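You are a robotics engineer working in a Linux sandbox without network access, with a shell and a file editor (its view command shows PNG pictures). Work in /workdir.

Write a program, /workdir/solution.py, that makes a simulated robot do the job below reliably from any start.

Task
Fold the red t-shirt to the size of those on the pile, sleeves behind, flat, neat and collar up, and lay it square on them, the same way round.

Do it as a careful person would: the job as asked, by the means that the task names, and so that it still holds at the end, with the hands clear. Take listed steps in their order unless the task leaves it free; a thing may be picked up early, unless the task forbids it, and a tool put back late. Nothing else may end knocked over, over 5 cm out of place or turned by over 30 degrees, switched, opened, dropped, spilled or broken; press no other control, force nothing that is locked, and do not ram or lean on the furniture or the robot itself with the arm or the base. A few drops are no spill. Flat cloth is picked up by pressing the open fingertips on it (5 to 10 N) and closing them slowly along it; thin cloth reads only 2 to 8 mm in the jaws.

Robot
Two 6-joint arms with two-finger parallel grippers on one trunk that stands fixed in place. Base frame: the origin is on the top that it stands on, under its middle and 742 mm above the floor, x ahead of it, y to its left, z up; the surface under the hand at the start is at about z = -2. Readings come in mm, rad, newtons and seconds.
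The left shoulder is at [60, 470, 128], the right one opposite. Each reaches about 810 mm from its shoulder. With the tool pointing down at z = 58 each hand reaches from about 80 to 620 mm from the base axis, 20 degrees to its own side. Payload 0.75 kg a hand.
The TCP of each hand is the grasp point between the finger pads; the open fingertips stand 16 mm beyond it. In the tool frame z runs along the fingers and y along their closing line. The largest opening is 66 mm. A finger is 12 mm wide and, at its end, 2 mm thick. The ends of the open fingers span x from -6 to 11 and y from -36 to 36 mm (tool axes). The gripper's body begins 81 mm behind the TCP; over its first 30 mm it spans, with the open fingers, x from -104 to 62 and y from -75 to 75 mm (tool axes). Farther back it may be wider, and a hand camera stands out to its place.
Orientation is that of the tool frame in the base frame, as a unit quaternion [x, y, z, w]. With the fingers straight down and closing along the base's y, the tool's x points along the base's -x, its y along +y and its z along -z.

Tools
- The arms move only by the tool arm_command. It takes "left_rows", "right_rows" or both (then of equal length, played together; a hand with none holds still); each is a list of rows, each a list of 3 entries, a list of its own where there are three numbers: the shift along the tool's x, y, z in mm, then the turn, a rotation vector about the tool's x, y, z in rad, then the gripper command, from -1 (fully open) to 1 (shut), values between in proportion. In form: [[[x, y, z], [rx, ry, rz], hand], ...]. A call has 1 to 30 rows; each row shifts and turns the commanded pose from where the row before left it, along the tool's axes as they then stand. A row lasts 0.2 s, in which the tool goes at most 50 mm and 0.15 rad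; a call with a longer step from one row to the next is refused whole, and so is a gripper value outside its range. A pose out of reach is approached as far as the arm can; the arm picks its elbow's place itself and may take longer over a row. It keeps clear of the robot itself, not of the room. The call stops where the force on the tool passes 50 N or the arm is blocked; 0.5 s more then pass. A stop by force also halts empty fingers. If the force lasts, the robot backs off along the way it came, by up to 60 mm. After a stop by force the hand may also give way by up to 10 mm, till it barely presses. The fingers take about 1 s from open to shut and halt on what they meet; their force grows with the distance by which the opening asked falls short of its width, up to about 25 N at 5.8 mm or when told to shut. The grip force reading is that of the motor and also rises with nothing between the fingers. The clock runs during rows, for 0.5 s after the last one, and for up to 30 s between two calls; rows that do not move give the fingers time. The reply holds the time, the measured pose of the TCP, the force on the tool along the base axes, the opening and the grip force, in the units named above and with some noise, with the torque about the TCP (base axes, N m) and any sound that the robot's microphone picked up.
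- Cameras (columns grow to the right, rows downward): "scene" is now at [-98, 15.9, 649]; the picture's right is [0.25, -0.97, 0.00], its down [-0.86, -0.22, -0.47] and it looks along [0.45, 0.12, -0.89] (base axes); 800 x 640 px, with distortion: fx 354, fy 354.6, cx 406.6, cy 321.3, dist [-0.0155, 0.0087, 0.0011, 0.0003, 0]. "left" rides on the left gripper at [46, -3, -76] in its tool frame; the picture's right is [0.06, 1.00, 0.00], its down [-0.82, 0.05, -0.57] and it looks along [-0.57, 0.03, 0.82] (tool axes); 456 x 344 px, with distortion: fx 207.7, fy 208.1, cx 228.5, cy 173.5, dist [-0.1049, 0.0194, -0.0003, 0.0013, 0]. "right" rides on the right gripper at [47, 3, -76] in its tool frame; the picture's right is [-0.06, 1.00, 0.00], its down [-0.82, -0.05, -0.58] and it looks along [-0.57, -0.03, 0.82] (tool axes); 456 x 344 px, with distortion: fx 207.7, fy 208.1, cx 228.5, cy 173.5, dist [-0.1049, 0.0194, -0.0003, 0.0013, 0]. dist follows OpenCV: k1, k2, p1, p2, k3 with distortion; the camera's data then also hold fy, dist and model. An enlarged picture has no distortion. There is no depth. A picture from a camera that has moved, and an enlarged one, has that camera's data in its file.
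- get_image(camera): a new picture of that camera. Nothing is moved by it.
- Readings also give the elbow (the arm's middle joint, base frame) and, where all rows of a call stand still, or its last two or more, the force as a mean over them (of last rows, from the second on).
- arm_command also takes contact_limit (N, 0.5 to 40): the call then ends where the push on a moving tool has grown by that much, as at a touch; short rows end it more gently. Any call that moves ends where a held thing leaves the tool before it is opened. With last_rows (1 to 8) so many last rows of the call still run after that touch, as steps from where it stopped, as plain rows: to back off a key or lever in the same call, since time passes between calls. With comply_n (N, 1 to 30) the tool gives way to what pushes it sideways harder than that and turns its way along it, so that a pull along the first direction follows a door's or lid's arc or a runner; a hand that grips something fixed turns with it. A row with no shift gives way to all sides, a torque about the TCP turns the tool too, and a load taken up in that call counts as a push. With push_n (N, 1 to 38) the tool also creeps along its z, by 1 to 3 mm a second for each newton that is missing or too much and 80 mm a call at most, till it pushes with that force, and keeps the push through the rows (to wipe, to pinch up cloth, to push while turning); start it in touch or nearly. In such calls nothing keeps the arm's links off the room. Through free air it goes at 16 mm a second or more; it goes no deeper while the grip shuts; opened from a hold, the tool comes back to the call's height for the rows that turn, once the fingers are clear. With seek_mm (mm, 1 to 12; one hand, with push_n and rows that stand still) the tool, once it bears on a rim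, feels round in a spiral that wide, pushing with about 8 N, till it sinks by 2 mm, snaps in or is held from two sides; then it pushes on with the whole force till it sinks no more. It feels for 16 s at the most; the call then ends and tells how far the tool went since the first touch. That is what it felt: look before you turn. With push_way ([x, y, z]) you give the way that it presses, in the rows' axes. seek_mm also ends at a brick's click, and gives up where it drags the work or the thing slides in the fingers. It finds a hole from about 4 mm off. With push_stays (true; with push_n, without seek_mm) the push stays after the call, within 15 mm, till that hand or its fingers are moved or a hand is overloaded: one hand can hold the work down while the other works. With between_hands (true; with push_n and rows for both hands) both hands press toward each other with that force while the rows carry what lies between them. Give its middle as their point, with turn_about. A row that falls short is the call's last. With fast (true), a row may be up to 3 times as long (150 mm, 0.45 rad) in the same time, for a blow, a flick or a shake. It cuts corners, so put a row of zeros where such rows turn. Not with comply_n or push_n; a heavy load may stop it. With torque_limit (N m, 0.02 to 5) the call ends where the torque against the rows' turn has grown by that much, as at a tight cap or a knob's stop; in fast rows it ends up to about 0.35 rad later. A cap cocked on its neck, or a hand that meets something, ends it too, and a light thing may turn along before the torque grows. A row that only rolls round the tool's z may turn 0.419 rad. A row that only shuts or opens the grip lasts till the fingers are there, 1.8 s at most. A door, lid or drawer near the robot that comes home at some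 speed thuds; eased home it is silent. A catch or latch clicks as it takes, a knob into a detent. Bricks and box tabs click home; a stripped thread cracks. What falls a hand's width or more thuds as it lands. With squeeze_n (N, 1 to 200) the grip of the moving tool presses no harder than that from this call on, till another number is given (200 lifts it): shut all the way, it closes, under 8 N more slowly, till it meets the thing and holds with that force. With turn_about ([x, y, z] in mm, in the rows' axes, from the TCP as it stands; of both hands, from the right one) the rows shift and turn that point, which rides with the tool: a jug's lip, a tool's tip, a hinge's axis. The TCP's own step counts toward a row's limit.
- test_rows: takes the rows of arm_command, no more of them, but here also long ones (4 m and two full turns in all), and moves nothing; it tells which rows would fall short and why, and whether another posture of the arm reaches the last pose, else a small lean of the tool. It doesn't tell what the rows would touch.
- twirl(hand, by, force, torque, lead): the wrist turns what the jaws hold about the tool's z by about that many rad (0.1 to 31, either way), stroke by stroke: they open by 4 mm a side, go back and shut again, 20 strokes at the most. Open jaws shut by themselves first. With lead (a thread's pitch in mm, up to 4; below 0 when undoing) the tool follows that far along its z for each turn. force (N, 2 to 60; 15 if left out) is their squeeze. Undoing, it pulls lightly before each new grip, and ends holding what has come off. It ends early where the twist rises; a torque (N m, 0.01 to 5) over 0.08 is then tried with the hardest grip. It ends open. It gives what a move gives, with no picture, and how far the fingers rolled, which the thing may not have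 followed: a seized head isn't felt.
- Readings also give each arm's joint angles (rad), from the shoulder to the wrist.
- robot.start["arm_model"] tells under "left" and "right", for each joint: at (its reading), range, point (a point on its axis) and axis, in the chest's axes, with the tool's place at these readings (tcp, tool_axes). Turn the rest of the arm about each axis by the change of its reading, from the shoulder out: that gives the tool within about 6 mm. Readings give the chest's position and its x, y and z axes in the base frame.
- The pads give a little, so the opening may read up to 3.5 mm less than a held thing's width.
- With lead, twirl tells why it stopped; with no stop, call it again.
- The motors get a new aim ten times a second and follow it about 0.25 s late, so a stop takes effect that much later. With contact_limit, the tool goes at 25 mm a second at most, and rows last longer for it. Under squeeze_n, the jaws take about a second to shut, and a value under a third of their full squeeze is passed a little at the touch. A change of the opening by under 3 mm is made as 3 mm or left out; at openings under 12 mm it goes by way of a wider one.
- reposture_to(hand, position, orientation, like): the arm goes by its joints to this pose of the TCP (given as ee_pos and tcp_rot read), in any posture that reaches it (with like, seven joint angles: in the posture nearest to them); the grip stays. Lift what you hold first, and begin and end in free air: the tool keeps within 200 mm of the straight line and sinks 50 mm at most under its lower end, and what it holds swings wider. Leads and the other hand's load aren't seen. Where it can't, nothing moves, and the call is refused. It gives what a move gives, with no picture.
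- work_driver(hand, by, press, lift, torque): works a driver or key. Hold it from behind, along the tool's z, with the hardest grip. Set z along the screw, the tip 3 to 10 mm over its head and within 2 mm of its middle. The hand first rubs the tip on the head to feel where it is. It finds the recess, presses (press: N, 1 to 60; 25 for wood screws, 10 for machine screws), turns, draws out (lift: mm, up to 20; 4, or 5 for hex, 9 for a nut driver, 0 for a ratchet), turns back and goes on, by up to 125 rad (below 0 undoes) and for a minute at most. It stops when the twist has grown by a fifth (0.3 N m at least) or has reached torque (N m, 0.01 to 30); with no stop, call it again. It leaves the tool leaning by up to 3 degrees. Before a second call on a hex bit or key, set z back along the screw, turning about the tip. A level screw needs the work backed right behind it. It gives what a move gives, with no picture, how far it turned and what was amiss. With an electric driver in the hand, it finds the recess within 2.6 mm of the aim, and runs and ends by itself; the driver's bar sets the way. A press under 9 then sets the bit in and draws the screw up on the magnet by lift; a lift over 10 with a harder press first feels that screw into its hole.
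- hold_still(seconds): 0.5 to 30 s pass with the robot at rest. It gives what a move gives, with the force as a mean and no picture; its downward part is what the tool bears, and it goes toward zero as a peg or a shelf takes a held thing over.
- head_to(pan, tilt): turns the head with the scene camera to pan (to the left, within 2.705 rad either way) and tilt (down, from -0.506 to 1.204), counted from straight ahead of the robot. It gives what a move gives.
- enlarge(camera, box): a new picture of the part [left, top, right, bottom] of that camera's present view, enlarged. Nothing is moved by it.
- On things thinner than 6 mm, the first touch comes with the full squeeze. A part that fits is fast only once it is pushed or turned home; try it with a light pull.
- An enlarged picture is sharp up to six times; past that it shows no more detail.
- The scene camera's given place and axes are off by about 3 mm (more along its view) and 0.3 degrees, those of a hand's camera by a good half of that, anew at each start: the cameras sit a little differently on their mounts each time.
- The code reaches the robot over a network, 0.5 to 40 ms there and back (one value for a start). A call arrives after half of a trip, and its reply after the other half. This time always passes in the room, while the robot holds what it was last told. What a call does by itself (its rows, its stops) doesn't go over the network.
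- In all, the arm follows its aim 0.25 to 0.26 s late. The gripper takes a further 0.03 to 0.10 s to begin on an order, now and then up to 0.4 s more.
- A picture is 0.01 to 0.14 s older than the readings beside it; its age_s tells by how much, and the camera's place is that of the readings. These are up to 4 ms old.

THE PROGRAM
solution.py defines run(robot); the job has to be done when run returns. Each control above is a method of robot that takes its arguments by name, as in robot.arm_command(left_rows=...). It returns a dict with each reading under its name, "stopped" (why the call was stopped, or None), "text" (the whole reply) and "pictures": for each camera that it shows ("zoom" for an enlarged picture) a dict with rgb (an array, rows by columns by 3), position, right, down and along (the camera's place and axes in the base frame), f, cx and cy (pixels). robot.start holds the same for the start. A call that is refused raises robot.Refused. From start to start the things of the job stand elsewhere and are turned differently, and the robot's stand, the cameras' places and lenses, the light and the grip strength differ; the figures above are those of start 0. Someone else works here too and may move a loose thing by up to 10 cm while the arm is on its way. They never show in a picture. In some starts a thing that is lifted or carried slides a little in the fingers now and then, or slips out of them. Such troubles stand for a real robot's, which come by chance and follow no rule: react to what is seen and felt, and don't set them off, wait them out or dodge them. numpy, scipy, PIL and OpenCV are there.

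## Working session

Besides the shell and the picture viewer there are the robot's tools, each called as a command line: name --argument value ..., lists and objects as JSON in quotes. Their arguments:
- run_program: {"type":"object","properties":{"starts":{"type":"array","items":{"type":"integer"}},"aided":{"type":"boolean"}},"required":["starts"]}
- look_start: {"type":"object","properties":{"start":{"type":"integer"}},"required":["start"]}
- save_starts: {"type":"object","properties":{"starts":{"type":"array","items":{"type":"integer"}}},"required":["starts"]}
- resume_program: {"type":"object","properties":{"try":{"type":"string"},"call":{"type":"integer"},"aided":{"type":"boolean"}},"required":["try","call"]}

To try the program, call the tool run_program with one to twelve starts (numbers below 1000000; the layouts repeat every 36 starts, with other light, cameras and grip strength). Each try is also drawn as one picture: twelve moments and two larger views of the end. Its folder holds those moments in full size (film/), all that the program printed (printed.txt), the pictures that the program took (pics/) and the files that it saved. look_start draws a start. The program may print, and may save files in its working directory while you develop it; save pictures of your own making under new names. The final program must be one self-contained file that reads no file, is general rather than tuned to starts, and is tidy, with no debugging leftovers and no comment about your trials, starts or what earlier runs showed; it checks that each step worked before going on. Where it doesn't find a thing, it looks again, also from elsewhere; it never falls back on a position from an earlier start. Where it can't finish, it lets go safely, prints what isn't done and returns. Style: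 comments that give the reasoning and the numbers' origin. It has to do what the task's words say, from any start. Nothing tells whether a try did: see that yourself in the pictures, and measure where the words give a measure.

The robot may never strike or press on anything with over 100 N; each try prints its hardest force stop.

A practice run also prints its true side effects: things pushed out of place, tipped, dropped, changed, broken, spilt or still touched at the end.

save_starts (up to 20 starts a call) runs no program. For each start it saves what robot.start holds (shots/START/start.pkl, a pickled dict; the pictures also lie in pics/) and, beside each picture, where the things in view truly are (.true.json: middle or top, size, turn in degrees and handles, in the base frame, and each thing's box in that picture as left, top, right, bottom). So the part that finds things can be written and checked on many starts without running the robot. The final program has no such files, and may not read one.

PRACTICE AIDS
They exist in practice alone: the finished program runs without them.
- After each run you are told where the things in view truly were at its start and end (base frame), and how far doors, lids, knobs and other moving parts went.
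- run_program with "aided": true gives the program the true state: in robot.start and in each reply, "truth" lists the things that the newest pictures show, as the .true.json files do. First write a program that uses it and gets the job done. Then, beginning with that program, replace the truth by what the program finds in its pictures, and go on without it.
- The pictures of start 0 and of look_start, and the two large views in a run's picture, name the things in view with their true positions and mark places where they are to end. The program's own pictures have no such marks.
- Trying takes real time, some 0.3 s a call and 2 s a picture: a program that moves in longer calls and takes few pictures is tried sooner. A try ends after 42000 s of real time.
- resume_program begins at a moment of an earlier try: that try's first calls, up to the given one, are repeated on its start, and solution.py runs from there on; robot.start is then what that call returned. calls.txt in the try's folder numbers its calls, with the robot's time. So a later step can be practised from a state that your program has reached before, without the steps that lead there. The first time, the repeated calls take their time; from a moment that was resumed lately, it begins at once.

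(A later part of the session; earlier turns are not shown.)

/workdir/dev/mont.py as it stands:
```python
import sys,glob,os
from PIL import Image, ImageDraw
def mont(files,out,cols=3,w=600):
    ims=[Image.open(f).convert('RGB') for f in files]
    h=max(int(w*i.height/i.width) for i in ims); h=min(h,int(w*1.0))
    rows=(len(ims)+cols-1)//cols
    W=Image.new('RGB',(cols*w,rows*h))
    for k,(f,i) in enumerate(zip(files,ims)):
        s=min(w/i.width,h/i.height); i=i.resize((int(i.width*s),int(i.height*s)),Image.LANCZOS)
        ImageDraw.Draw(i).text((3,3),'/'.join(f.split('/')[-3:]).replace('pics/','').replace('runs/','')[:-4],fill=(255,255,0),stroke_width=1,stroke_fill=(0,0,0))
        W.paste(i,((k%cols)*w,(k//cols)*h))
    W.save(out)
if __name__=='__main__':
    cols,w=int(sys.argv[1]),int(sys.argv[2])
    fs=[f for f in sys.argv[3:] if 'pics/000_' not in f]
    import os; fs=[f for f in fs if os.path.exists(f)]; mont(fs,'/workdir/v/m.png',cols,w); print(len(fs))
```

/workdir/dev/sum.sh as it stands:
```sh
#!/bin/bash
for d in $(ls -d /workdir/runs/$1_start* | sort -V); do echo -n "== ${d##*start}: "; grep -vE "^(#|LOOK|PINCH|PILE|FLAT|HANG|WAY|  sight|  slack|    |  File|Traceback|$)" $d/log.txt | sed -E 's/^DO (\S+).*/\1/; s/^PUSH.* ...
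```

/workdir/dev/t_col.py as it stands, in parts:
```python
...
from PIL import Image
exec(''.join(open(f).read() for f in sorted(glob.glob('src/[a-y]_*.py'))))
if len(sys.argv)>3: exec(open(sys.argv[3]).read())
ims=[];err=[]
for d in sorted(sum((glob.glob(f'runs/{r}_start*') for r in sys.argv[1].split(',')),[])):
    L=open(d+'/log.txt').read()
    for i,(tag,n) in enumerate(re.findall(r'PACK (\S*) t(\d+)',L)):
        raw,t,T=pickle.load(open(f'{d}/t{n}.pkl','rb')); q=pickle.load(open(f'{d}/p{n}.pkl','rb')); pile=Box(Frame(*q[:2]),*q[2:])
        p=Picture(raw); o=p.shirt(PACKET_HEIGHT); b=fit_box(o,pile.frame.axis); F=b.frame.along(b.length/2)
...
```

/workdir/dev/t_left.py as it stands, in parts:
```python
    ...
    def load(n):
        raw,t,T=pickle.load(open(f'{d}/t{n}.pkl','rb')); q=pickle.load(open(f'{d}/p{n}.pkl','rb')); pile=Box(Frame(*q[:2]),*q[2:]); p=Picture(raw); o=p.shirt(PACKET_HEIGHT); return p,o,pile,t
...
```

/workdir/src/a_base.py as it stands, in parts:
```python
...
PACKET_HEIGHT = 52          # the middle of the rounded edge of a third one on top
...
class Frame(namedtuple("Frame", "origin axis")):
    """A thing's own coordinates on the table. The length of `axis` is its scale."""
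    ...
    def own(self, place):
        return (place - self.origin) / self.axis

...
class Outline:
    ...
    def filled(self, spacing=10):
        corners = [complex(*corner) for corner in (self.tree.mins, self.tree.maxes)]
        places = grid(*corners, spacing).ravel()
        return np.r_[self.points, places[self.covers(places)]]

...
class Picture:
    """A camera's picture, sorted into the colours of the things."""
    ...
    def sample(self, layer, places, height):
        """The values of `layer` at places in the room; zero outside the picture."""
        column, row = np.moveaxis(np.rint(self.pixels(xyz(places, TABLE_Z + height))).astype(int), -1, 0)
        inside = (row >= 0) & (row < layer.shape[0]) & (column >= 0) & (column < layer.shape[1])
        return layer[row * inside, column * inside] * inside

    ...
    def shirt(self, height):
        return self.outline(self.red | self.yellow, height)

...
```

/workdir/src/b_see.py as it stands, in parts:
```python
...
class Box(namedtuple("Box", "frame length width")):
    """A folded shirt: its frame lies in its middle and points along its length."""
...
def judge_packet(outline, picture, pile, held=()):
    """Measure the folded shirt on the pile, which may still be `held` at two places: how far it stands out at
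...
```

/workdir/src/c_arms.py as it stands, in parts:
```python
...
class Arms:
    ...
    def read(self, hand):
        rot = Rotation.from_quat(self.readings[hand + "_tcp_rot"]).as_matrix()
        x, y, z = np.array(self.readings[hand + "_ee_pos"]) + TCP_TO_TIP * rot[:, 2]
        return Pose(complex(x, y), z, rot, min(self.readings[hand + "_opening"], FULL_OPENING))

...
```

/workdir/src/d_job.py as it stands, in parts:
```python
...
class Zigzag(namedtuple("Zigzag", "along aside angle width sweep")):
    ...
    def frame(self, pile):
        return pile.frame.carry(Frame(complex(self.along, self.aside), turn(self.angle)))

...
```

run_program --starts '[112,113,114,115,116,117,118,119,120,121,122,123]' --aided true

```text
start 112: the program ran to its end; ended at 350 s after 257 calls; force stops 0; side effects: none; picture: runs/053_start112/film.png
truly, at the start (base frame, mm): red t-shirt middle [405.0, 105.0, 18.0], its own corners (two of the hem, then the upper outer ends) [[409.0, 123.0, -7.0], [357.0, 82.0, -6.0], [324.0, 55.0, -2.0], [468.0, 181.0, -7.0]], the middle of its top edge [291.0, 88.0, -6.0], 24% lying open; folded green t-shirt middle [328.0, -272.0, 22.0]; folded blue t-shirt middle [334.0, -267.0, 2.0]
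truly, at the end (base frame, mm): red t-shirt middle [321.0, -256.0, 42.0], its own corners (two of the hem, then the upper outer ends) [[433.0, -227.0, 32.0], [414.0, -288.0, 33.0], [354.0, -218.0, 29.0], [370.0, -269.0, 46.0]], the middle of its top edge [423.0, -270.0, 51.0], 27% lying open; folded green t-shirt middle [325.0, -263.0, 20.0]; folded blue t-shirt middle [330.0, -258.0, 2.0]; blue washing tub middle [630.0, 526.0, 27.0], turned -10.0 degrees

start 113: the program ran to its end; ended at 452 s after 346 calls; force stops 0; side effects: none; picture: runs/053_start113/film.png
truly, at the start (base frame, mm): red t-shirt middle [417.0, 3.0, 22.0], its own corners (two of the hem, then the upper outer ends) [[430.0, 17.0, -2.0], [364.0, 11.0, -2.0], [322.0, 7.0, 2.0], [512.0, 31.0, -3.0]], the middle of its top edge [313.0, 53.0, -2.0], 24% lying open; folded green t-shirt middle [446.0, -407.0, 26.0]; folded blue t-shirt middle [454.0, -406.0, 6.0]
truly, at the end (base frame, mm): red t-shirt middle [419.0, -400.0, 47.0], its own corners (two of the hem, then the upper outer ends) [[487.0, -448.0, 41.0], [468.0, -469.0, 37.0], [487.0, -395.0, 37.0], [457.0, -441.0, 54.0]], the middle of its top edge [502.0, -477.0, 36.0], 28% lying open; folded green t-shirt middle [424.0, -400.0, 24.0]; folded blue t-shirt middle [432.0, -399.0, 6.0]

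start 114: the program ran to its end; ended at 227 s after 162 calls; force stops 0; side effects: none; picture: runs/053_start114/film.png
truly, at the start (base frame, mm): red t-shirt middle [276.0, 62.0, 22.0], its own corners (two of the hem, then the upper outer ends) [[279.0, 81.0, -2.0], [229.0, 37.0, -2.0], [198.0, 8.0, 2.0], [336.0, 141.0, -3.0]], the middle of its top edge [163.0, 40.0, -2.0], 24% lying open; folded green t-shirt middle [182.0, -222.0, 26.0]; folded blue t-shirt middle [184.0, -214.0, 6.0]; blue washing tub middle [595.0, 509.0, 32.0], turned -12.0 degrees
truly, at the end (base frame, mm): red t-shirt middle [177.0, -215.0, 46.0], its own corners (two of the hem, then the upper outer ends) [[252.0, -152.0, 39.0], [288.0, -203.0, 38.0], [197.0, -145.0, 36.0], [210.0, -205.0, 50.0]], the middle of its top edge [284.0, -192.0, 47.0], 28% lying open; blue washing tub middle [595.0, 509.0, 32.0], turned -12.0 degrees; folded green t-shirt middle [181.0, -217.0, 25.0]

start 115: the program ran to its end; ended at 383 s after 311 calls; force stops 0; side effects: none; picture: runs/053_start115/film.png
truly, at the start (base frame, mm): red t-shirt middle [239.0, 70.0, 16.0], its own corners (two of the hem, then the upper outer ends) [[241.0, 89.0, -8.0], [193.0, 43.0, -8.0], [163.0, 13.0, -4.0], [295.0, 152.0, -9.0]], the middle of its top edge [127.0, 43.0, -8.0], 24% lying open; folded green t-shirt middle [302.0, -282.0, 20.0]; folded blue t-shirt middle [302.0, -274.0, 0.0]
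truly, at the end (base frame, mm): red t-shirt middle [355.0, 100.0, -3.0], its own corners (two of the hem, then the upper outer ends) [[164.0, 278.0, -3.0], [126.0, -36.0, 2.0], [420.0, -79.0, -8.0], [431.0, 273.0, -8.0]], the middle of its top edge [550.0, 88.0, -7.0], 89% lying open; blue washing tub middle [461.0, 470.0, 26.0], turned -6.0 degrees; folded green t-shirt middle [276.0, -241.0, 20.0]; folded blue t-shirt middle [280.0, -240.0, 0.0]

start 116: the program ran to its end; ended at 425 s after 304 calls; force stops 0; side effects: yd pile was pushed out of place; yd pile was pushed out of place; picture: runs/053_start116/film.png
truly, at the start (base frame, mm): red t-shirt middle [311.0, 8.0, 20.0], its own corners (two of the hem, then the upper outer ends) [[321.0, 24.0, -4.0], [258.0, 3.0, -4.0], [218.0, -12.0, 0.0], [397.0, 57.0, -4.0]], the middle of its top edge [198.0, 31.0, -4.0], 24% lying open; folded green t-shirt middle [306.0, -364.0, 24.0]; folded blue t-shirt middle [309.0, -356.0, 5.0]
truly, at the end (base frame, mm): red t-shirt middle [365.0, 102.0, 0.0], its own corners (two of the hem, then the upper outer ends) [[164.0, 269.0, 0.0], [134.0, -24.0, 5.0], [414.0, -86.0, -4.0], [474.0, 265.0, -4.0]], the middle of its top edge [562.0, 83.0, 0.0], 92% lying open; folded green t-shirt middle [279.0, -232.0, 22.0]; folded blue t-shirt middle [286.0, -230.0, 4.0]; blue washing tub middle [558.0, 510.0, 30.0], turned -11.0 degrees

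start 117: the program ran to its end; ended at 452 s after 315 calls; force stops 0; side effects: yd pile was pushed out of place; yd pile was pushed out of place; picture: runs/053_start117/film.png
truly, at the start (base frame, mm): red t-shirt middle [322.0, 54.0, 20.0], its own corners (two of the hem, then the upper outer ends) [[330.0, 71.0, -5.0], [270.0, 42.0, -5.0], [232.0, 24.0, -1.0], [402.0, 113.0, -5.0]], the middle of its top edge [208.0, 64.0, -5.0], 24% lying open; folded green t-shirt middle [385.0, -195.0, 24.0]; folded blue t-shirt middle [388.0, -187.0, 4.0]; blue washing tub middle [521.0, 553.0, 29.0], turned -10.0 degrees
truly, at the end (base frame, mm): red t-shirt middle [319.0, 93.0, 0.0], its own corners (two of the hem, then the upper outer ends) [[99.0, -8.0, 4.0], [126.0, 258.0, -4.0], [404.0, 235.0, -5.0], [425.0, -92.0, 0.0]], the middle of its top edge [518.0, 93.0, 3.0], 80% lying open; folded green t-shirt middle [288.0, -229.0, 21.0]; folded blue t-shirt middle [295.0, -229.0, 3.0]; blue washing tub middle [521.0, 553.0, 29.0], turned -10.0 degrees

start 118: the program ran to its end; ended at 264 s after 194 calls; force stops 0; side effects: none; picture: runs/053_start118/film.png
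truly, at the start (base frame, mm): red t-shirt middle [269.0, 110.0, 22.0], its own corners (two of the hem, then the upper outer ends) [[275.0, 128.0, -2.0], [219.0, 92.0, -2.0], [184.0, 68.0, 2.0], [340.0, 180.0, -2.0]], the middle of its top edge [155.0, 104.0, -2.0], 24% lying open; folded green t-shirt middle [361.0, -219.0, 26.0]; folded blue t-shirt middle [365.0, -211.0, 7.0]
truly, at the end (base frame, mm): red t-shirt middle [355.0, -225.0, 48.0], its own corners (two of the hem, then the upper outer ends) [[447.0, -206.0, 41.0], [432.0, -184.0, 38.0], [373.0, -179.0, 32.0], [406.0, -226.0, 46.0]], the middle of its top edge [466.0, -211.0, 52.0], 27% lying open; blue washing tub middle [504.0, 533.0, 32.0], turned -10.0 degrees; folded green t-shirt middle [361.0, -235.0, 24.0]

start 119: the program ran to its end; ended at 274 s after 210 calls; force stops 0; side effects: none; picture: runs/053_start119/film.png
truly, at the start (base frame, mm): red t-shirt middle [290.0, 65.0, 18.0], its own corners (two of the hem, then the upper outer ends) [[294.0, 84.0, -7.0], [242.0, 42.0, -6.0], [209.0, 16.0, -2.0], [354.0, 141.0, -7.0]], the middle of its top edge [176.0, 49.0, -6.0], 24% lying open; folded green t-shirt middle [203.0, -258.0, 22.0]; folded blue t-shirt middle [211.0, -254.0, 2.0]; blue washing tub middle [517.0, 478.0, 27.0], turned -10.0 degrees
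truly, at the end (base frame, mm): red t-shirt middle [205.0, -256.0, 41.0], its own corners (two of the hem, then the upper outer ends) [[331.0, -246.0, 34.0], [303.0, -337.0, 36.0], [256.0, -207.0, 32.0], [233.0, -304.0, 42.0]], the middle of its top edge [288.0, -309.0, 51.0], 28% lying open; blue washing tub middle [517.0, 478.0, 27.0], turned -10.0 degrees; folded green t-shirt middle [207.0, -259.0, 20.0]; folded blue t-shirt middle [212.0, -257.0, 2.0]

start 120: the program ran to its end; ended at 215 s after 147 calls; force stops 0; side effects: none; picture: runs/053_start120/film.png
truly, at the start (base frame, mm): red t-shirt middle [244.0, 178.0, 20.0], its own corners (two of the hem, then the upper outer ends) [[251.0, 195.0, -4.0], [193.0, 164.0, -4.0], [156.0, 143.0, 0.0], [320.0, 241.0, -5.0]], the middle of its top edge [129.0, 182.0, -4.0], 24% lying open; folded green t-shirt middle [370.0, -252.0, 24.0]; folded blue t-shirt middle [373.0, -244.0, 4.0]; blue washing tub middle [469.0, 632.0, 30.0], turned -4.0 degrees
truly, at the end (base frame, mm): red t-shirt middle [354.0, -256.0, 45.0], its own corners (two of the hem, then the upper outer ends) [[448.0, -201.0, 36.0], [462.0, -250.0, 36.0], [352.0, -205.0, 31.0], [386.0, -255.0, 50.0]], the middle of its top edge [455.0, -245.0, 46.0], 27% lying open; blue washing tub middle [469.0, 632.0, 30.0], turned -4.0 degrees; folded green t-shirt middle [368.0, -254.0, 22.0]; folded blue t-shirt middle [371.0, -248.0, 4.0]

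start 121: the program ran to its end; ended at 272 s after 207 calls; force stops 0; side effects: none; picture: runs/053_start121/film.png
truly, at the start (base frame, mm): red t-shirt middle [193.0, 46.0, 24.0], its own corners (two of the hem, then the upper outer ends) [[199.0, 64.0, 0.0], [143.0, 27.0, 0.0], [108.0, 4.0, 4.0], [264.0, 115.0, 0.0]], the middle of its top edge [79.0, 40.0, 0.0], 24% lying open; folded green t-shirt middle [345.0, -336.0, 29.0]; folded blue t-shirt middle [352.0, -332.0, 9.0]; blue washing tub middle [468.0, 481.0, 34.0], turned -6.0 degrees
truly, at the end (base frame, mm): red t-shirt middle [325.0, -339.0, 49.0], its own corners (two of the hem, then the upper outer ends) [[417.0, -334.0, 40.0], [417.0, -392.0, 41.0], [338.0, -290.0, 38.0], [367.0, -328.0, 51.0]], the middle of its top edge [426.0, -389.0, 49.0], 27% lying open; blue washing tub middle [468.0, 481.0, 34.0], turned -6.0 degrees; folded green t-shirt middle [337.0, -337.0, 26.0]; folded blue t-shirt middle [344.0, -333.0, 8.0]

start 122: the program ran to its end; ended at 361 s after 299 calls; force stops 0; side effects: yd pile was pushed out of place; yd pile was pushed out of place; picture: runs/053_start122/film.png
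truly, at the start (base frame, mm): red t-shirt middle [193.0, 150.0, 19.0], its own corners (two of the hem, then the upper outer ends) [[205.0, 165.0, -6.0], [139.0, 151.0, -6.0], [98.0, 142.0, -2.0], [284.0, 189.0, -6.0]], the middle of its top edge [84.0, 187.0, -6.0], 24% lying open; blue washing tub middle [444.0, 598.0, 28.0], turned -8.0 degrees; folded green t-shirt middle [242.0, -192.0, 23.0]; folded blue t-shirt middle [249.0, -188.0, 3.0]
truly, at the end (base frame, mm): red t-shirt middle [402.0, 132.0, 1.0], its own corners (two of the hem, then the upper outer ends) [[219.0, 294.0, 0.0], [216.0, -3.0, -5.0], [511.0, -86.0, -4.0], [502.0, 346.0, 4.0]], the middle of its top edge [522.0, 133.0, -5.0], 75% lying open; folded green t-shirt middle [267.0, -239.0, 22.0]; blue washing tub middle [444.0, 598.0, 28.0], turned -8.0 degrees; folded blue t-shirt middle [275.0, -238.0, 2.0]

start 123: the program ran to its end; ended at 340 s after 260 calls; force stops 0; side effects: none; picture: runs/053_start123/film.png
truly, at the start (base frame, mm): red t-shirt middle [221.0, 42.0, 25.0], its own corners (two of the hem, then the upper outer ends) [[234.0, 56.0, 0.0], [168.0, 45.0, 1.0], [126.0, 37.0, 5.0], [314.0, 77.0, 0.0]], the middle of its top edge [114.0, 82.0, 1.0], 24% lying open; blue washing tub middle [458.0, 554.0, 34.0], turned -8.0 degrees; folded green t-shirt middle [213.0, -263.0, 29.0]; folded blue t-shirt middle [219.0, -258.0, 9.0]
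truly, at the end (base frame, mm): red t-shirt middle [210.0, -252.0, 49.0], its own corners (two of the hem, then the upper outer ends) [[303.0, -254.0, 41.0], [301.0, -305.0, 40.0], [237.0, -215.0, 36.0], [222.0, -284.0, 51.0]], the middle of its top edge [312.0, -268.0, 53.0], 26% lying open; blue washing tub middle [458.0, 554.0, 34.0], turned -8.0 degrees; folded green t-shirt middle [214.0, -252.0, 27.0]; folded blue t-shirt middle [220.0, -248.0, 9.0]
```

```bash
cd /workdir; cat > dev/way.sh <<'E'
#!/bin/bash
for d in $(ls -d /workdir/runs/$1_start* | sort -V); do echo "== ${d##*start}"; grep -E "^(WAY|PACK)" $d/log.txt | sed -E 's/\| mean ([0-9]+) top ([0-9]+).*/m\1 t\2/' | tr '\n' '~' | sed 's/\]~PACK/] /g' | tr '~' '\n' | tr -d ',' | sed -E 's/WAY //; s/ [LWEABJSCV](-?[0-9]|[0-4][0-9])\b//g; s/  +/ /g' | cut -c1-190; done
E
bash dev/sum.sh 049; bash dev/way.sh 049
```

```text
ls: cannot access '/workdir/runs/049_start*': No such file or directory
ls: cannot access '/workdir/runs/049_start*': No such file or directory
```

```bash
cd /workdir && bash dev/sum.sh 053; bash dev/way.sh 053
```

```text
== 112: push push corners turn_over hem corners corners hem halve H-16 H25 H24 [] [] [] pat [free] return_pile push [free] The red t-shirt lies folded on the pile. 
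== 113: push push corners corners turn_over hem corners hem corners corners hem halve H-13 H13 H14 [] [] [] pat [free] return_pile push push [free] The red t-shirt lies folded on the pile. 
== 114: push push corners hem halve H0 H4 H12 H14 [] [] pat [free] return_pile push [free] The red t-shirt lies folded on the pile. 
== 115: push push push corners hem halve H11 H18 H18 [] [] [] [] [] [] [] A1! its length is wrong. take_off corners corners hem halve TimeoutError 
== 116: push push corners hem halve H-12 H18 H20 [] [] [] pat A1! forced. take_off corners corners corners corners hem halve TimeoutError 
== 117: push push push push corners corners hem halve H-11 H28 H33 [] [] pat A1! forced. take_off corners Trying again: the cloth slipped out of the fingers. corners corners hem corners TimeoutError 
== 118: push push corners hem halve H8 H-11 H17 H20 [] [] [] pat [free] return_pile push push [free] The red t-shirt lies folded on the pile. 
== 119: push push corners hem halve H26 H24 [] [] [] [] [] pat [free] return_pile push push [free] The red t-shirt lies folded on the pile. 
== 120: push push corners hem halve H-6 H16 H20 [] pat [free] return_pile push [free] The red t-shirt lies folded on the pile. 
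== 121: push push corners drag corners corners hem halve H9 H13 H13 [] [] pat [free] return_pile push push [free] The red t-shirt lies folded on the pile. 
== 122: push push corners corners hem halve H47 H36 H35 [] [] [] [] [] [] [] A1! its length is wrong. take_off corners corners hem TimeoutError 
== 123: push push corners drag corners corners hem halve H-20 H38 H25 H25 [] [] [] [] [] [] pat [free] return_pile push push [free] The red t-shirt lies folded on the pile. 
== 112
[-3 0 0.0 183 20] t14 (-72) -2 200x186 col -2 [-8 -13 1 6 27 11 6 0] L76 E108 A64 J118 m14 t54
[6 0 0.01 183 56] t15 (73) -3 192x183 col 3 [2 0 6 -1 10 1 8 -2] W57 J129 m14 t50
[7 -1 0.05 180 65] t16 (124) -3 216x178 col 14 [2 7 -3 -3 -2 0 2 -2] C51 m14 t47
PACK free t17 (52) 1 216x184 col 6 [3 9 -2 -2 -3 -5 0 8] m9 t31
PACK free t20 (52) 1 217x187 col 5 [4 11 0 -2 -2 -4 1 9] m9 t31
== 113
[0 0 0.0 184 20] t17 (213) 2 201x178 col -5 [-4 -1 -11 -12 18 9 8 11] L70 E74 J152 V53 m14 t46
[4 -9 -0.0 192 47] t18 (86) 2 207x185 col 3 [3 12 1 -2 7 3 3 8] L79 E50 J93 m13 t37
[2 -11 -0.01 190 65] t19 (103) -0 213x182 col -0 [2 10 3 -2 -4 2 0 3] V56 m13 t40
PACK free t20 (50) -0 220x188 col 6 [4 14 3 -2 -5 -3 2 2] E58 V56 m9 t30
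PACK free t24 (5-0) -0 222x188 col 0 [3 12 2 -1 -3 0 1 3] V112 m10 t30
== 114
[-4 0 0.0 181 20] t11 (1313) -0 222x174 col -7 [6 15 -5 -20 0 -2 6 11] L60 E80 A60 S72 m13 t44
[-8 -8 0.01 189 20] t12 (86) -0 219x186 col -7 [2 14 6 -4 3 3 5 9] L67 W62 E55 S65 m11 t43
PACK free t13 (33) 1 221x194 col -13 [-4 15 5 -3 -1 1 8 13] L63 W71 E60 A77 m9 t28
PACK free t16 (33) 1 219x197 col -15 [-9 12 6 -2 -2 -1 8 14] W80 E55 A84 C54 m9 t28
== 115
[-6 0 0.0 183 20] t11 (54) 0 205x169 col 0 [-5 1 -2 -11 2 9 -2 -2] J114 V97 m18 t47
[-2 -1 0.01 192 5] t12 (-7-3) 5 216x181 col 5 [0 6 4 6 17 11 -2 2] L88 E66 J137 S51 V63 m16 t47
[0 0 -0.01 189 35] t13 (11-0) 11 206x187 col -1 [8 17 4 7 -4 13 1 2] L122 E69 A68 J165 V104 m18 t50
[-2 2 -0.03 187 30] t14 (5-1) 6 219x183 col 4 [4 11 3 9 6 18 2 -1] L114 E71 J86 S50 V79 m16 t48
[0 4 -0.05 184 36] t15 (7-0) 1 225x183 col 5 [5 11 6 6 9 18 5 -2] L118 E72 J156 V70 m16 t50
[1 6 -0.05 179 42] t16 (163) -1 215x172 col 4 [9 16 -2 0 -6 14 2 -2] L120 E66 A77 J90 V89 m16 t54
[-1 6 -0.06 181 30] t17 (132) -2 221x176 col 2 [7 13 -1 2 0 15 3 -4] L112 E61 A63 J83 V77 m16 t55
== 116
[-1 0 0.0 183 20] t10 (91) -5 202x196 col 0 [-5 -2 16 8 7 3 8 7] W96 E63 J77 m17 t48
[2 2 0.02 171 20] t11 (215) 7 202x180 col -7 [6 20 -4 2 -2 -7 3 2] L75 E82 A58 B80 J178 m17 t55
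[-7 0 0.0 177 40] t12 (21) 0 209x185 col 3 [-10 -4 7 2 9 13 4 1] E51 J63 m14 t47
== 117
[1 0 0.0 181 20] t13 (-03) -2 207x177 col 10 [-8 -4 4 -3 8 16 -3 3] E65 S50 m11 t42
[9 1 -0.01 179 12] t14 (53) -2 208x172 col 8 [-3 1 1 -2 5 6 -2 1] S54 m12 t41
== 118
[-1 0 0.0 189 20] t11 (1-20) 4 219x209 col 22 [0 -4 35 38 12 5 -19 1] W154 E151 A79 J76 C78 m14 t49
[2 18 -0.04 168 48] t12 (13-7) 9 217x199 col 16 [8 11 13 17 -6 0 -6 5] W85 E67 J86 C56 V55 m17 t48
[-3 24 -0.07 157 53] t13 (217) 2 220x181 col 12 [6 10 -7 -4 -8 -17 0 5] E70 J54 V58 m18 t50
PACK free t14 (45) 1 234x188 col 11 [8 7 -7 -5 -3 -10 0 11] S54 m10 t33
PACK free t18 (45) 1 228x190 col 6 [6 16 -3 -4 -4 -8 3 13] L50 E66 V63 m10 t33
== 119
[4 0 0.0 179 20] t09 (810) -7 216x171 col -16 [2 -3 1 -16 17 3 9 4] L77 E70 A66 J96 C59 m13 t42
[7 -5 0.05 187 35] t10 (149) -1 215x174 col -18 [9 9 -4 -7 5 -2 7 10] L56 J90 C64 m12 t42
[3 -11 0.05 193 55] t11 (132) -4 217x180 col -11 [5 5 10 1 8 -3 4 7] L54 W65 J73 m11 t42
[1 -11 0.06 192 72] t12 (152) 2 213x178 col -13 [8 15 8 1 4 -1 -1 10] L75 W71 E61 J107 m11 t42
[-4 -11 0.04 192 89] t13 (132) -2 219x181 col -10 [7 12 11 -1 6 -1 2 6] L69 W69 A50 J62 S59 m11 t44
PACK free t14 (6-0) -1 229x189 col -18 [-1 10 10 -1 3 -5 1 7] W68 S53 C64 m8 t27
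PACK free t18 (6-0) -1 226x189 col -18 [0 8 11 -2 2 -5 1 8] W75 A50 C64 m8 t27
== 120
[-7 0 0.0 184 20] t10 (-02) -1 211x181 col 1 [-10 -5 6 -2 10 5 5 -2] S51 m14 t54
PACK free t11 (-5-0) -2 210x189 col -8 [-5 -3 6 0 7 -2 8 0] W57 m9 t32
PACK free t14 (-5-0) -2 210x194 col -3 [-11 -4 9 1 8 -2 11 3] W83 m9 t32
== 121
[-1 0 0.0 186 20] t12 (16-9) 1 220x193 col 9 [17 21 16 18 -1 -3 -14 5] L80 W94 E85 A75 J52 m18 t53
[-11 8 -0.05 177 50] t13 (7-3) -1 214x185 col 4 [6 8 9 7 4 1 -9 3] V58 m18 t47
PACK free t14 (0-9) 4 217x194 col -18 [-5 9 12 10 -2 0 -10 2] W54 A55 C66 m9 t32
PACK free t18 (0-9) 4 218x194 col -21 [-5 10 12 10 0 -1 -10 2] W54 A60 C75 m9 t32
== 122
[1 0 0.0 179 20] t11 (1019) -5 209x162 col 2 [-6 10 -19 -25 5 2 21 2] L58 E101 A74 B80 J58 V69 m13 t47
[1 -13 0.04 189 15] t12 (54) -5 197x180 col -9 [-9 3 8 -3 9 -3 11 -5] L51 W78 A65 J95 m13 t44
[2 -13 0.09 192 17] t13 (-5-2) 5 227x181 col -19 [-4 14 7 7 14 0 3 -1] L110 E56 A69 S68 C67 m12 t43
[0 -11 0.1 194 46] t14 (77) -0 211x179 col -23 [-8 7 4 -7 14 1 8 1] L83 E57 A57 J126 C83 m12 t48
[1 -14 0.13 200 59] t15 (11-0) 5 202x183 col -33 [0 17 8 -1 9 -1 6 3] L105 W53 E70 A71 B80 J180 C119 m12 t45
[-2 -14 0.14 201 77] t16 (104) 3 213x185 col -27 [4 24 7 2 4 1 8 6] L110 W61 E94 A78 J86 S50 C97 m12 t44
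[-8 -15 0.14 199 91] t17 (44) 3 232x182 col -4 [-2 18 7 0 10 12 5 5] L123 E74 A80 S70 m12 t45
== 123
[-2 0 0.0 189 20] t13 (18-7) -2 211x179 col 5 [14 25 8 7 -13 -2 -16 -7] L92 E99 m12 t43
[-11 8 -0.03 191 16] t14 (11-2) -6 214x185 col 9 [8 20 12 3 3 9 -4 -1] L115 E79 m11 t45
[-14 12 -0.04 187 21] t15 (132) -3 213x185 col 12 [2 12 1 -1 -3 10 -2 3] L91 E50 A54 m11 t41
[-15 12 -0.06 186 12] t16 (103) -7 214x175 col 6 [1 13 1 -7 2 11 1 -2] L96 E52 m12 t42
[-14 12 -0.06 187 4] t17 (123) -6 215x177 col 13 [5 20 2 -6 2 8 -1 1] L113 E80 A60 m12 t42
[-17 11 -0.06 188 5] t18 (62) -7 211x180 col 12 [-2 7 6 -3 3 12 1 1] L76 m12 t43
PACK free t19 (-3-0) 0 219x188 col 5 [-8 11 3 -5 0 7 0 1] L71 A76 m8 t33
PACK free t23 (-3-0) 0 218x190 col 3 [-9 10 4 -3 1 7 0 3] L67 A75 m9 t33
```

```bash
cd /workdir && R=runs/053_start; python3 dev/mont.py 6 260 ${R}112/p{14,16,20}.png ${R}113/p{17,19,24}.png ${R}114/p16.png ${R}118/p1{3,8}.png ${R}119/p1{3,8}.png ${R}120/p14.png ${R}121/p18.png ${R}123/p{17,23}.png ${R}115/p1{1,4,7}.png ${R}122/p1{2,4,7}.png ${R}116/p1{1,2}.png ${R}117/p14.png
```

```text
24
```

View /workdir/v/m.png

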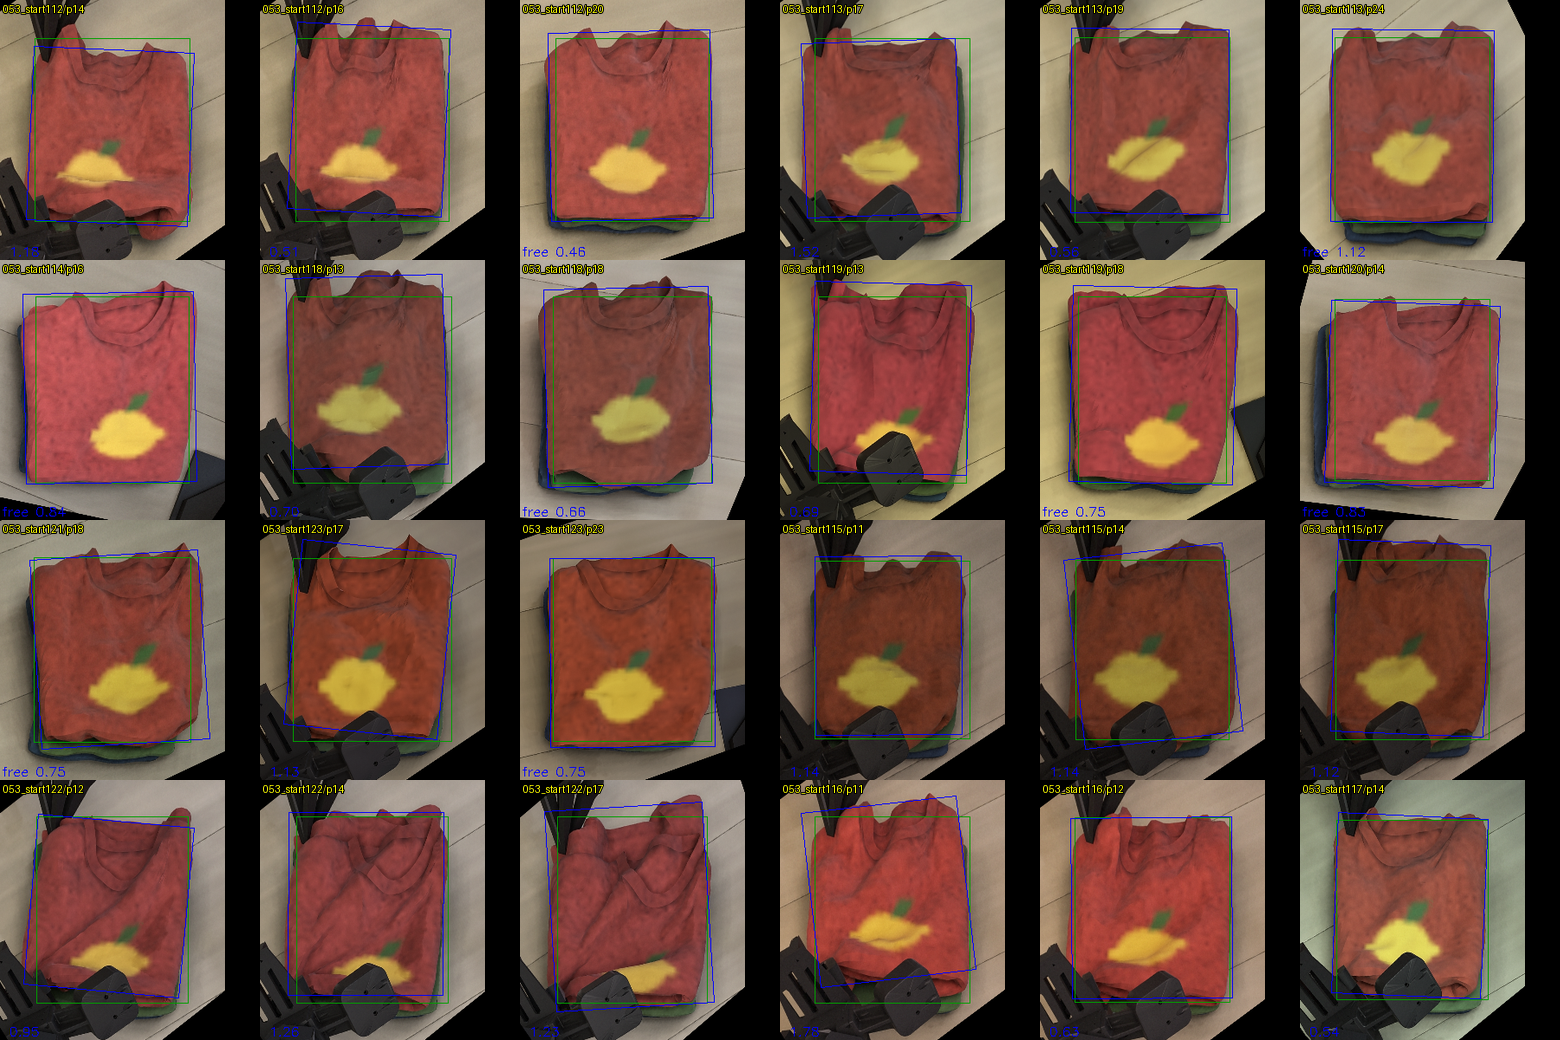

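```bash
cd /workdir && cat > dev/t_final.py <<'E'
import glob, pickle, sys, re
exec(''.join(open(f).read() for f in sorted(glob.glob('src/[a-y]_*.py'))))
np.set_printoptions(precision=0,suppress=True,linewidth=200)
rows=[];dl=[]
for d in sorted(sum((glob.glob(f'runs/{r}_start*') for r in sys.argv[1].split(',')),[])):
    L=open(d+'/log.txt').read(); P=re.findall(r'PACK (\S*) t(\d+)',L)
    for (t0,n0),(t1,n1) in zip(P,P[1:]):
        if t0=='' and t1=='free':
            out=[]
            for n,held in((n0,[1e3]),(n1,())):
                raw,t,T=pickle.load(open(f'{d}/t{n}.pkl','rb')); q=pickle.load(open(f'{d}/p{n}.pkl','rb')); pile=Box(Frame(*q[:2]),*q[2:]); p=Picture(raw); o=p.shirt(PACKET_HEIGHT)
                k=judge_packet(o,p,pile,held); F=k.box.frame; pl=o.filled(3); lem=pl[p.sample(p.yellow,pl,PACKET_HEIGHT+8)]
                mid=(k.overhangs[7]-k.overhangs[2])/2
                out.append(np.r_[k.overhangs,k.aside,pile.frame.own(complex(*t['neck'][:2])).imag-mid,F.own(lem.mean()).imag])
            print(d[5:].replace('start',''),out[1].round().astype(int),(out[1]-out[0]).round().astype(int)); rows.append(out[1]); dl.append(out[1]-out[0])
print('8 gauges, aside, true neck, lemon\nfree',np.mean(rows,0),np.std(rows,0)); print('delta',np.mean(dl,0),np.std(dl,0))
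E
python3 dev/t_final.py 046,053
```

```text
046_101 [  1   6   3   0  -1   2   3   5   3 -11  -2] [  5   3   0   0  -4  -2   0   2  -9 -11 -10]
046_104 [-10   3   4  -1  -3  -3   0   2 -14 -16   4] [ -5   0   0   0  -3  -3  -2  -1 -14 -13  -6]
046_107 [-5 -5  3  7  7  5 -3  6 13  6  8] [-4 -2 -2  0  2 -2 -2  3 -2 -8 -1]
046_108 [ -1   9  -7 -10   7  -5   1   6  -6  -3   8] [-4  3 -2 -3  9  5  5  4 -1 -8 -3]
046_109 [ 2  6 -1 -2 -5  5  1  3  1  0  0] [ 5  2 -3  0 -4  3 -1 -1 -7 -8  2]
046_111 [ -8 -11   5  -5  -1   6  -2   6   5   0  19] [ 0 -1 -3 -1 -5 -2  1  2 -6 -6 -2]
053_112 [ 3  9 -2 -2 -3 -5  0  8  6  1  8] [ 1  2  1  1 -1 -5 -1  9 -8 -4 -1]
053_113 [  4  14   3  -2  -5  -3   2   2   6 -11   0] [ 2  5  0  0 -1 -5  2 -1  6 -8 -4]
053_114 [ -4  15   5  -3  -1   1   8  13 -13 -20 -12] [ -7   1  -1   1  -4  -2   3   3  -6 -11   0]
053_118 [  8   7  -7  -5  -3 -10   0  11  11  -1   6] [  2  -3   0  -2   4   7   0   6   0 -10  -4]
053_119 [ -1  10  10  -1   3  -5   1   7 -18 -21  -9] [-8 -2 -1  0 -3 -4 -1  1 -8 -7 -7]
053_120 [ -5  -3   6   0   7  -2   8   0  -8 -11   4] [  4   2   0   2  -2  -8   3   2  -9 -10  -7]
053_121 [ -5   9  12  10  -2   0 -10   2 -18 -23  -1] [-11   1   2   3  -5  -1  -1  -1 -22 -11   0]
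053_123 [-8 11  3 -5  0  7  0  1  5  7 13] [-6  4 -3 -2 -3 -6 -1  0 -6 -8  3]
8 gauges, aside, true neck, lemon
free [-2.  6.  3. -1.  0. -1.  1.  5. -2. -7.  3.] [ 5.  7.  5.  5.  4.  5.  4.  4. 10. 10.  8.]
delta [-2.  1. -1. -0. -1. -2.  0.  2. -7. -9. -3.] [5. 3. 2. 1. 4. 4. 2. 3. 6. 2. 4.]
```

```bash
cd /workdir && for s in 046_start{101,104,107,108,109,111} 053_start{112,113,114,118,119,120,121,123}; do echo -n "$s "; grep "^HALF" runs/$s/log.txt | tail -1 | tr -d "'" | sed -E 's/\[.*, (\([^)]*\))-?[0-9]+\]/neck \1/'; done; R=runs/053_start; f() { grep -B1 "^HALF" $1/log.txt | grep LOOK | tail -1 | cut -d' ' -f2; }; python3 dev/mont.py 4 390 $(for s in 114 119 121 123 112 122; do echo $R$s/$(f $R$s).png $R$s/kr.png; done)
```

```text
046_start101 HALF (-28,5) -0 neck (200,-6) collar (213,-0) hem-sh 22
046_start104 HALF (-16,4) 3 neck (194,-20) collar (211,-12) hem-sh 23
046_start107 HALF (-21,-2) -4 neck (210,6) collar (217,6) hem-sh 20
046_start108 HALF (-17,3) 1 neck (196,-6) collar (205,-4) hem-sh 27
046_start109 HALF (-25,6) 0 neck (186,-17) collar (197,-12) hem-sh 29
046_start111 HALF (-26,1) 1 neck (197,-2) collar (207,0) hem-sh 27
053_start112 HALF (-27,5) -2 neck (194,1) collar (207,10) hem-sh 24
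053_start113 HALF (-31,14) -4 neck (204,-29) collar (212,-15) hem-sh 14
053_start114 HALF (-26,0) -0 neck (202,-28) collar (218,-11) hem-sh 14
053_start118 HALF (-21,4) 1 neck (189,-15) collar (207,-14) hem-sh 20
053_start119 HALF (-20,4) -1 neck (197,-7) collar (212,4) hem-sh 24
053_start120 HALF (-19,-3) 2 neck (198,-7) collar (210,-4) hem-sh 20
053_start121 HALF (-11,4) 1 neck (202,-23) collar (219,-12) hem-sh 13
053_start123 HALF (-27,-0) 0 neck (193,-20) collar (206,-16) hem-sh 25
12
```

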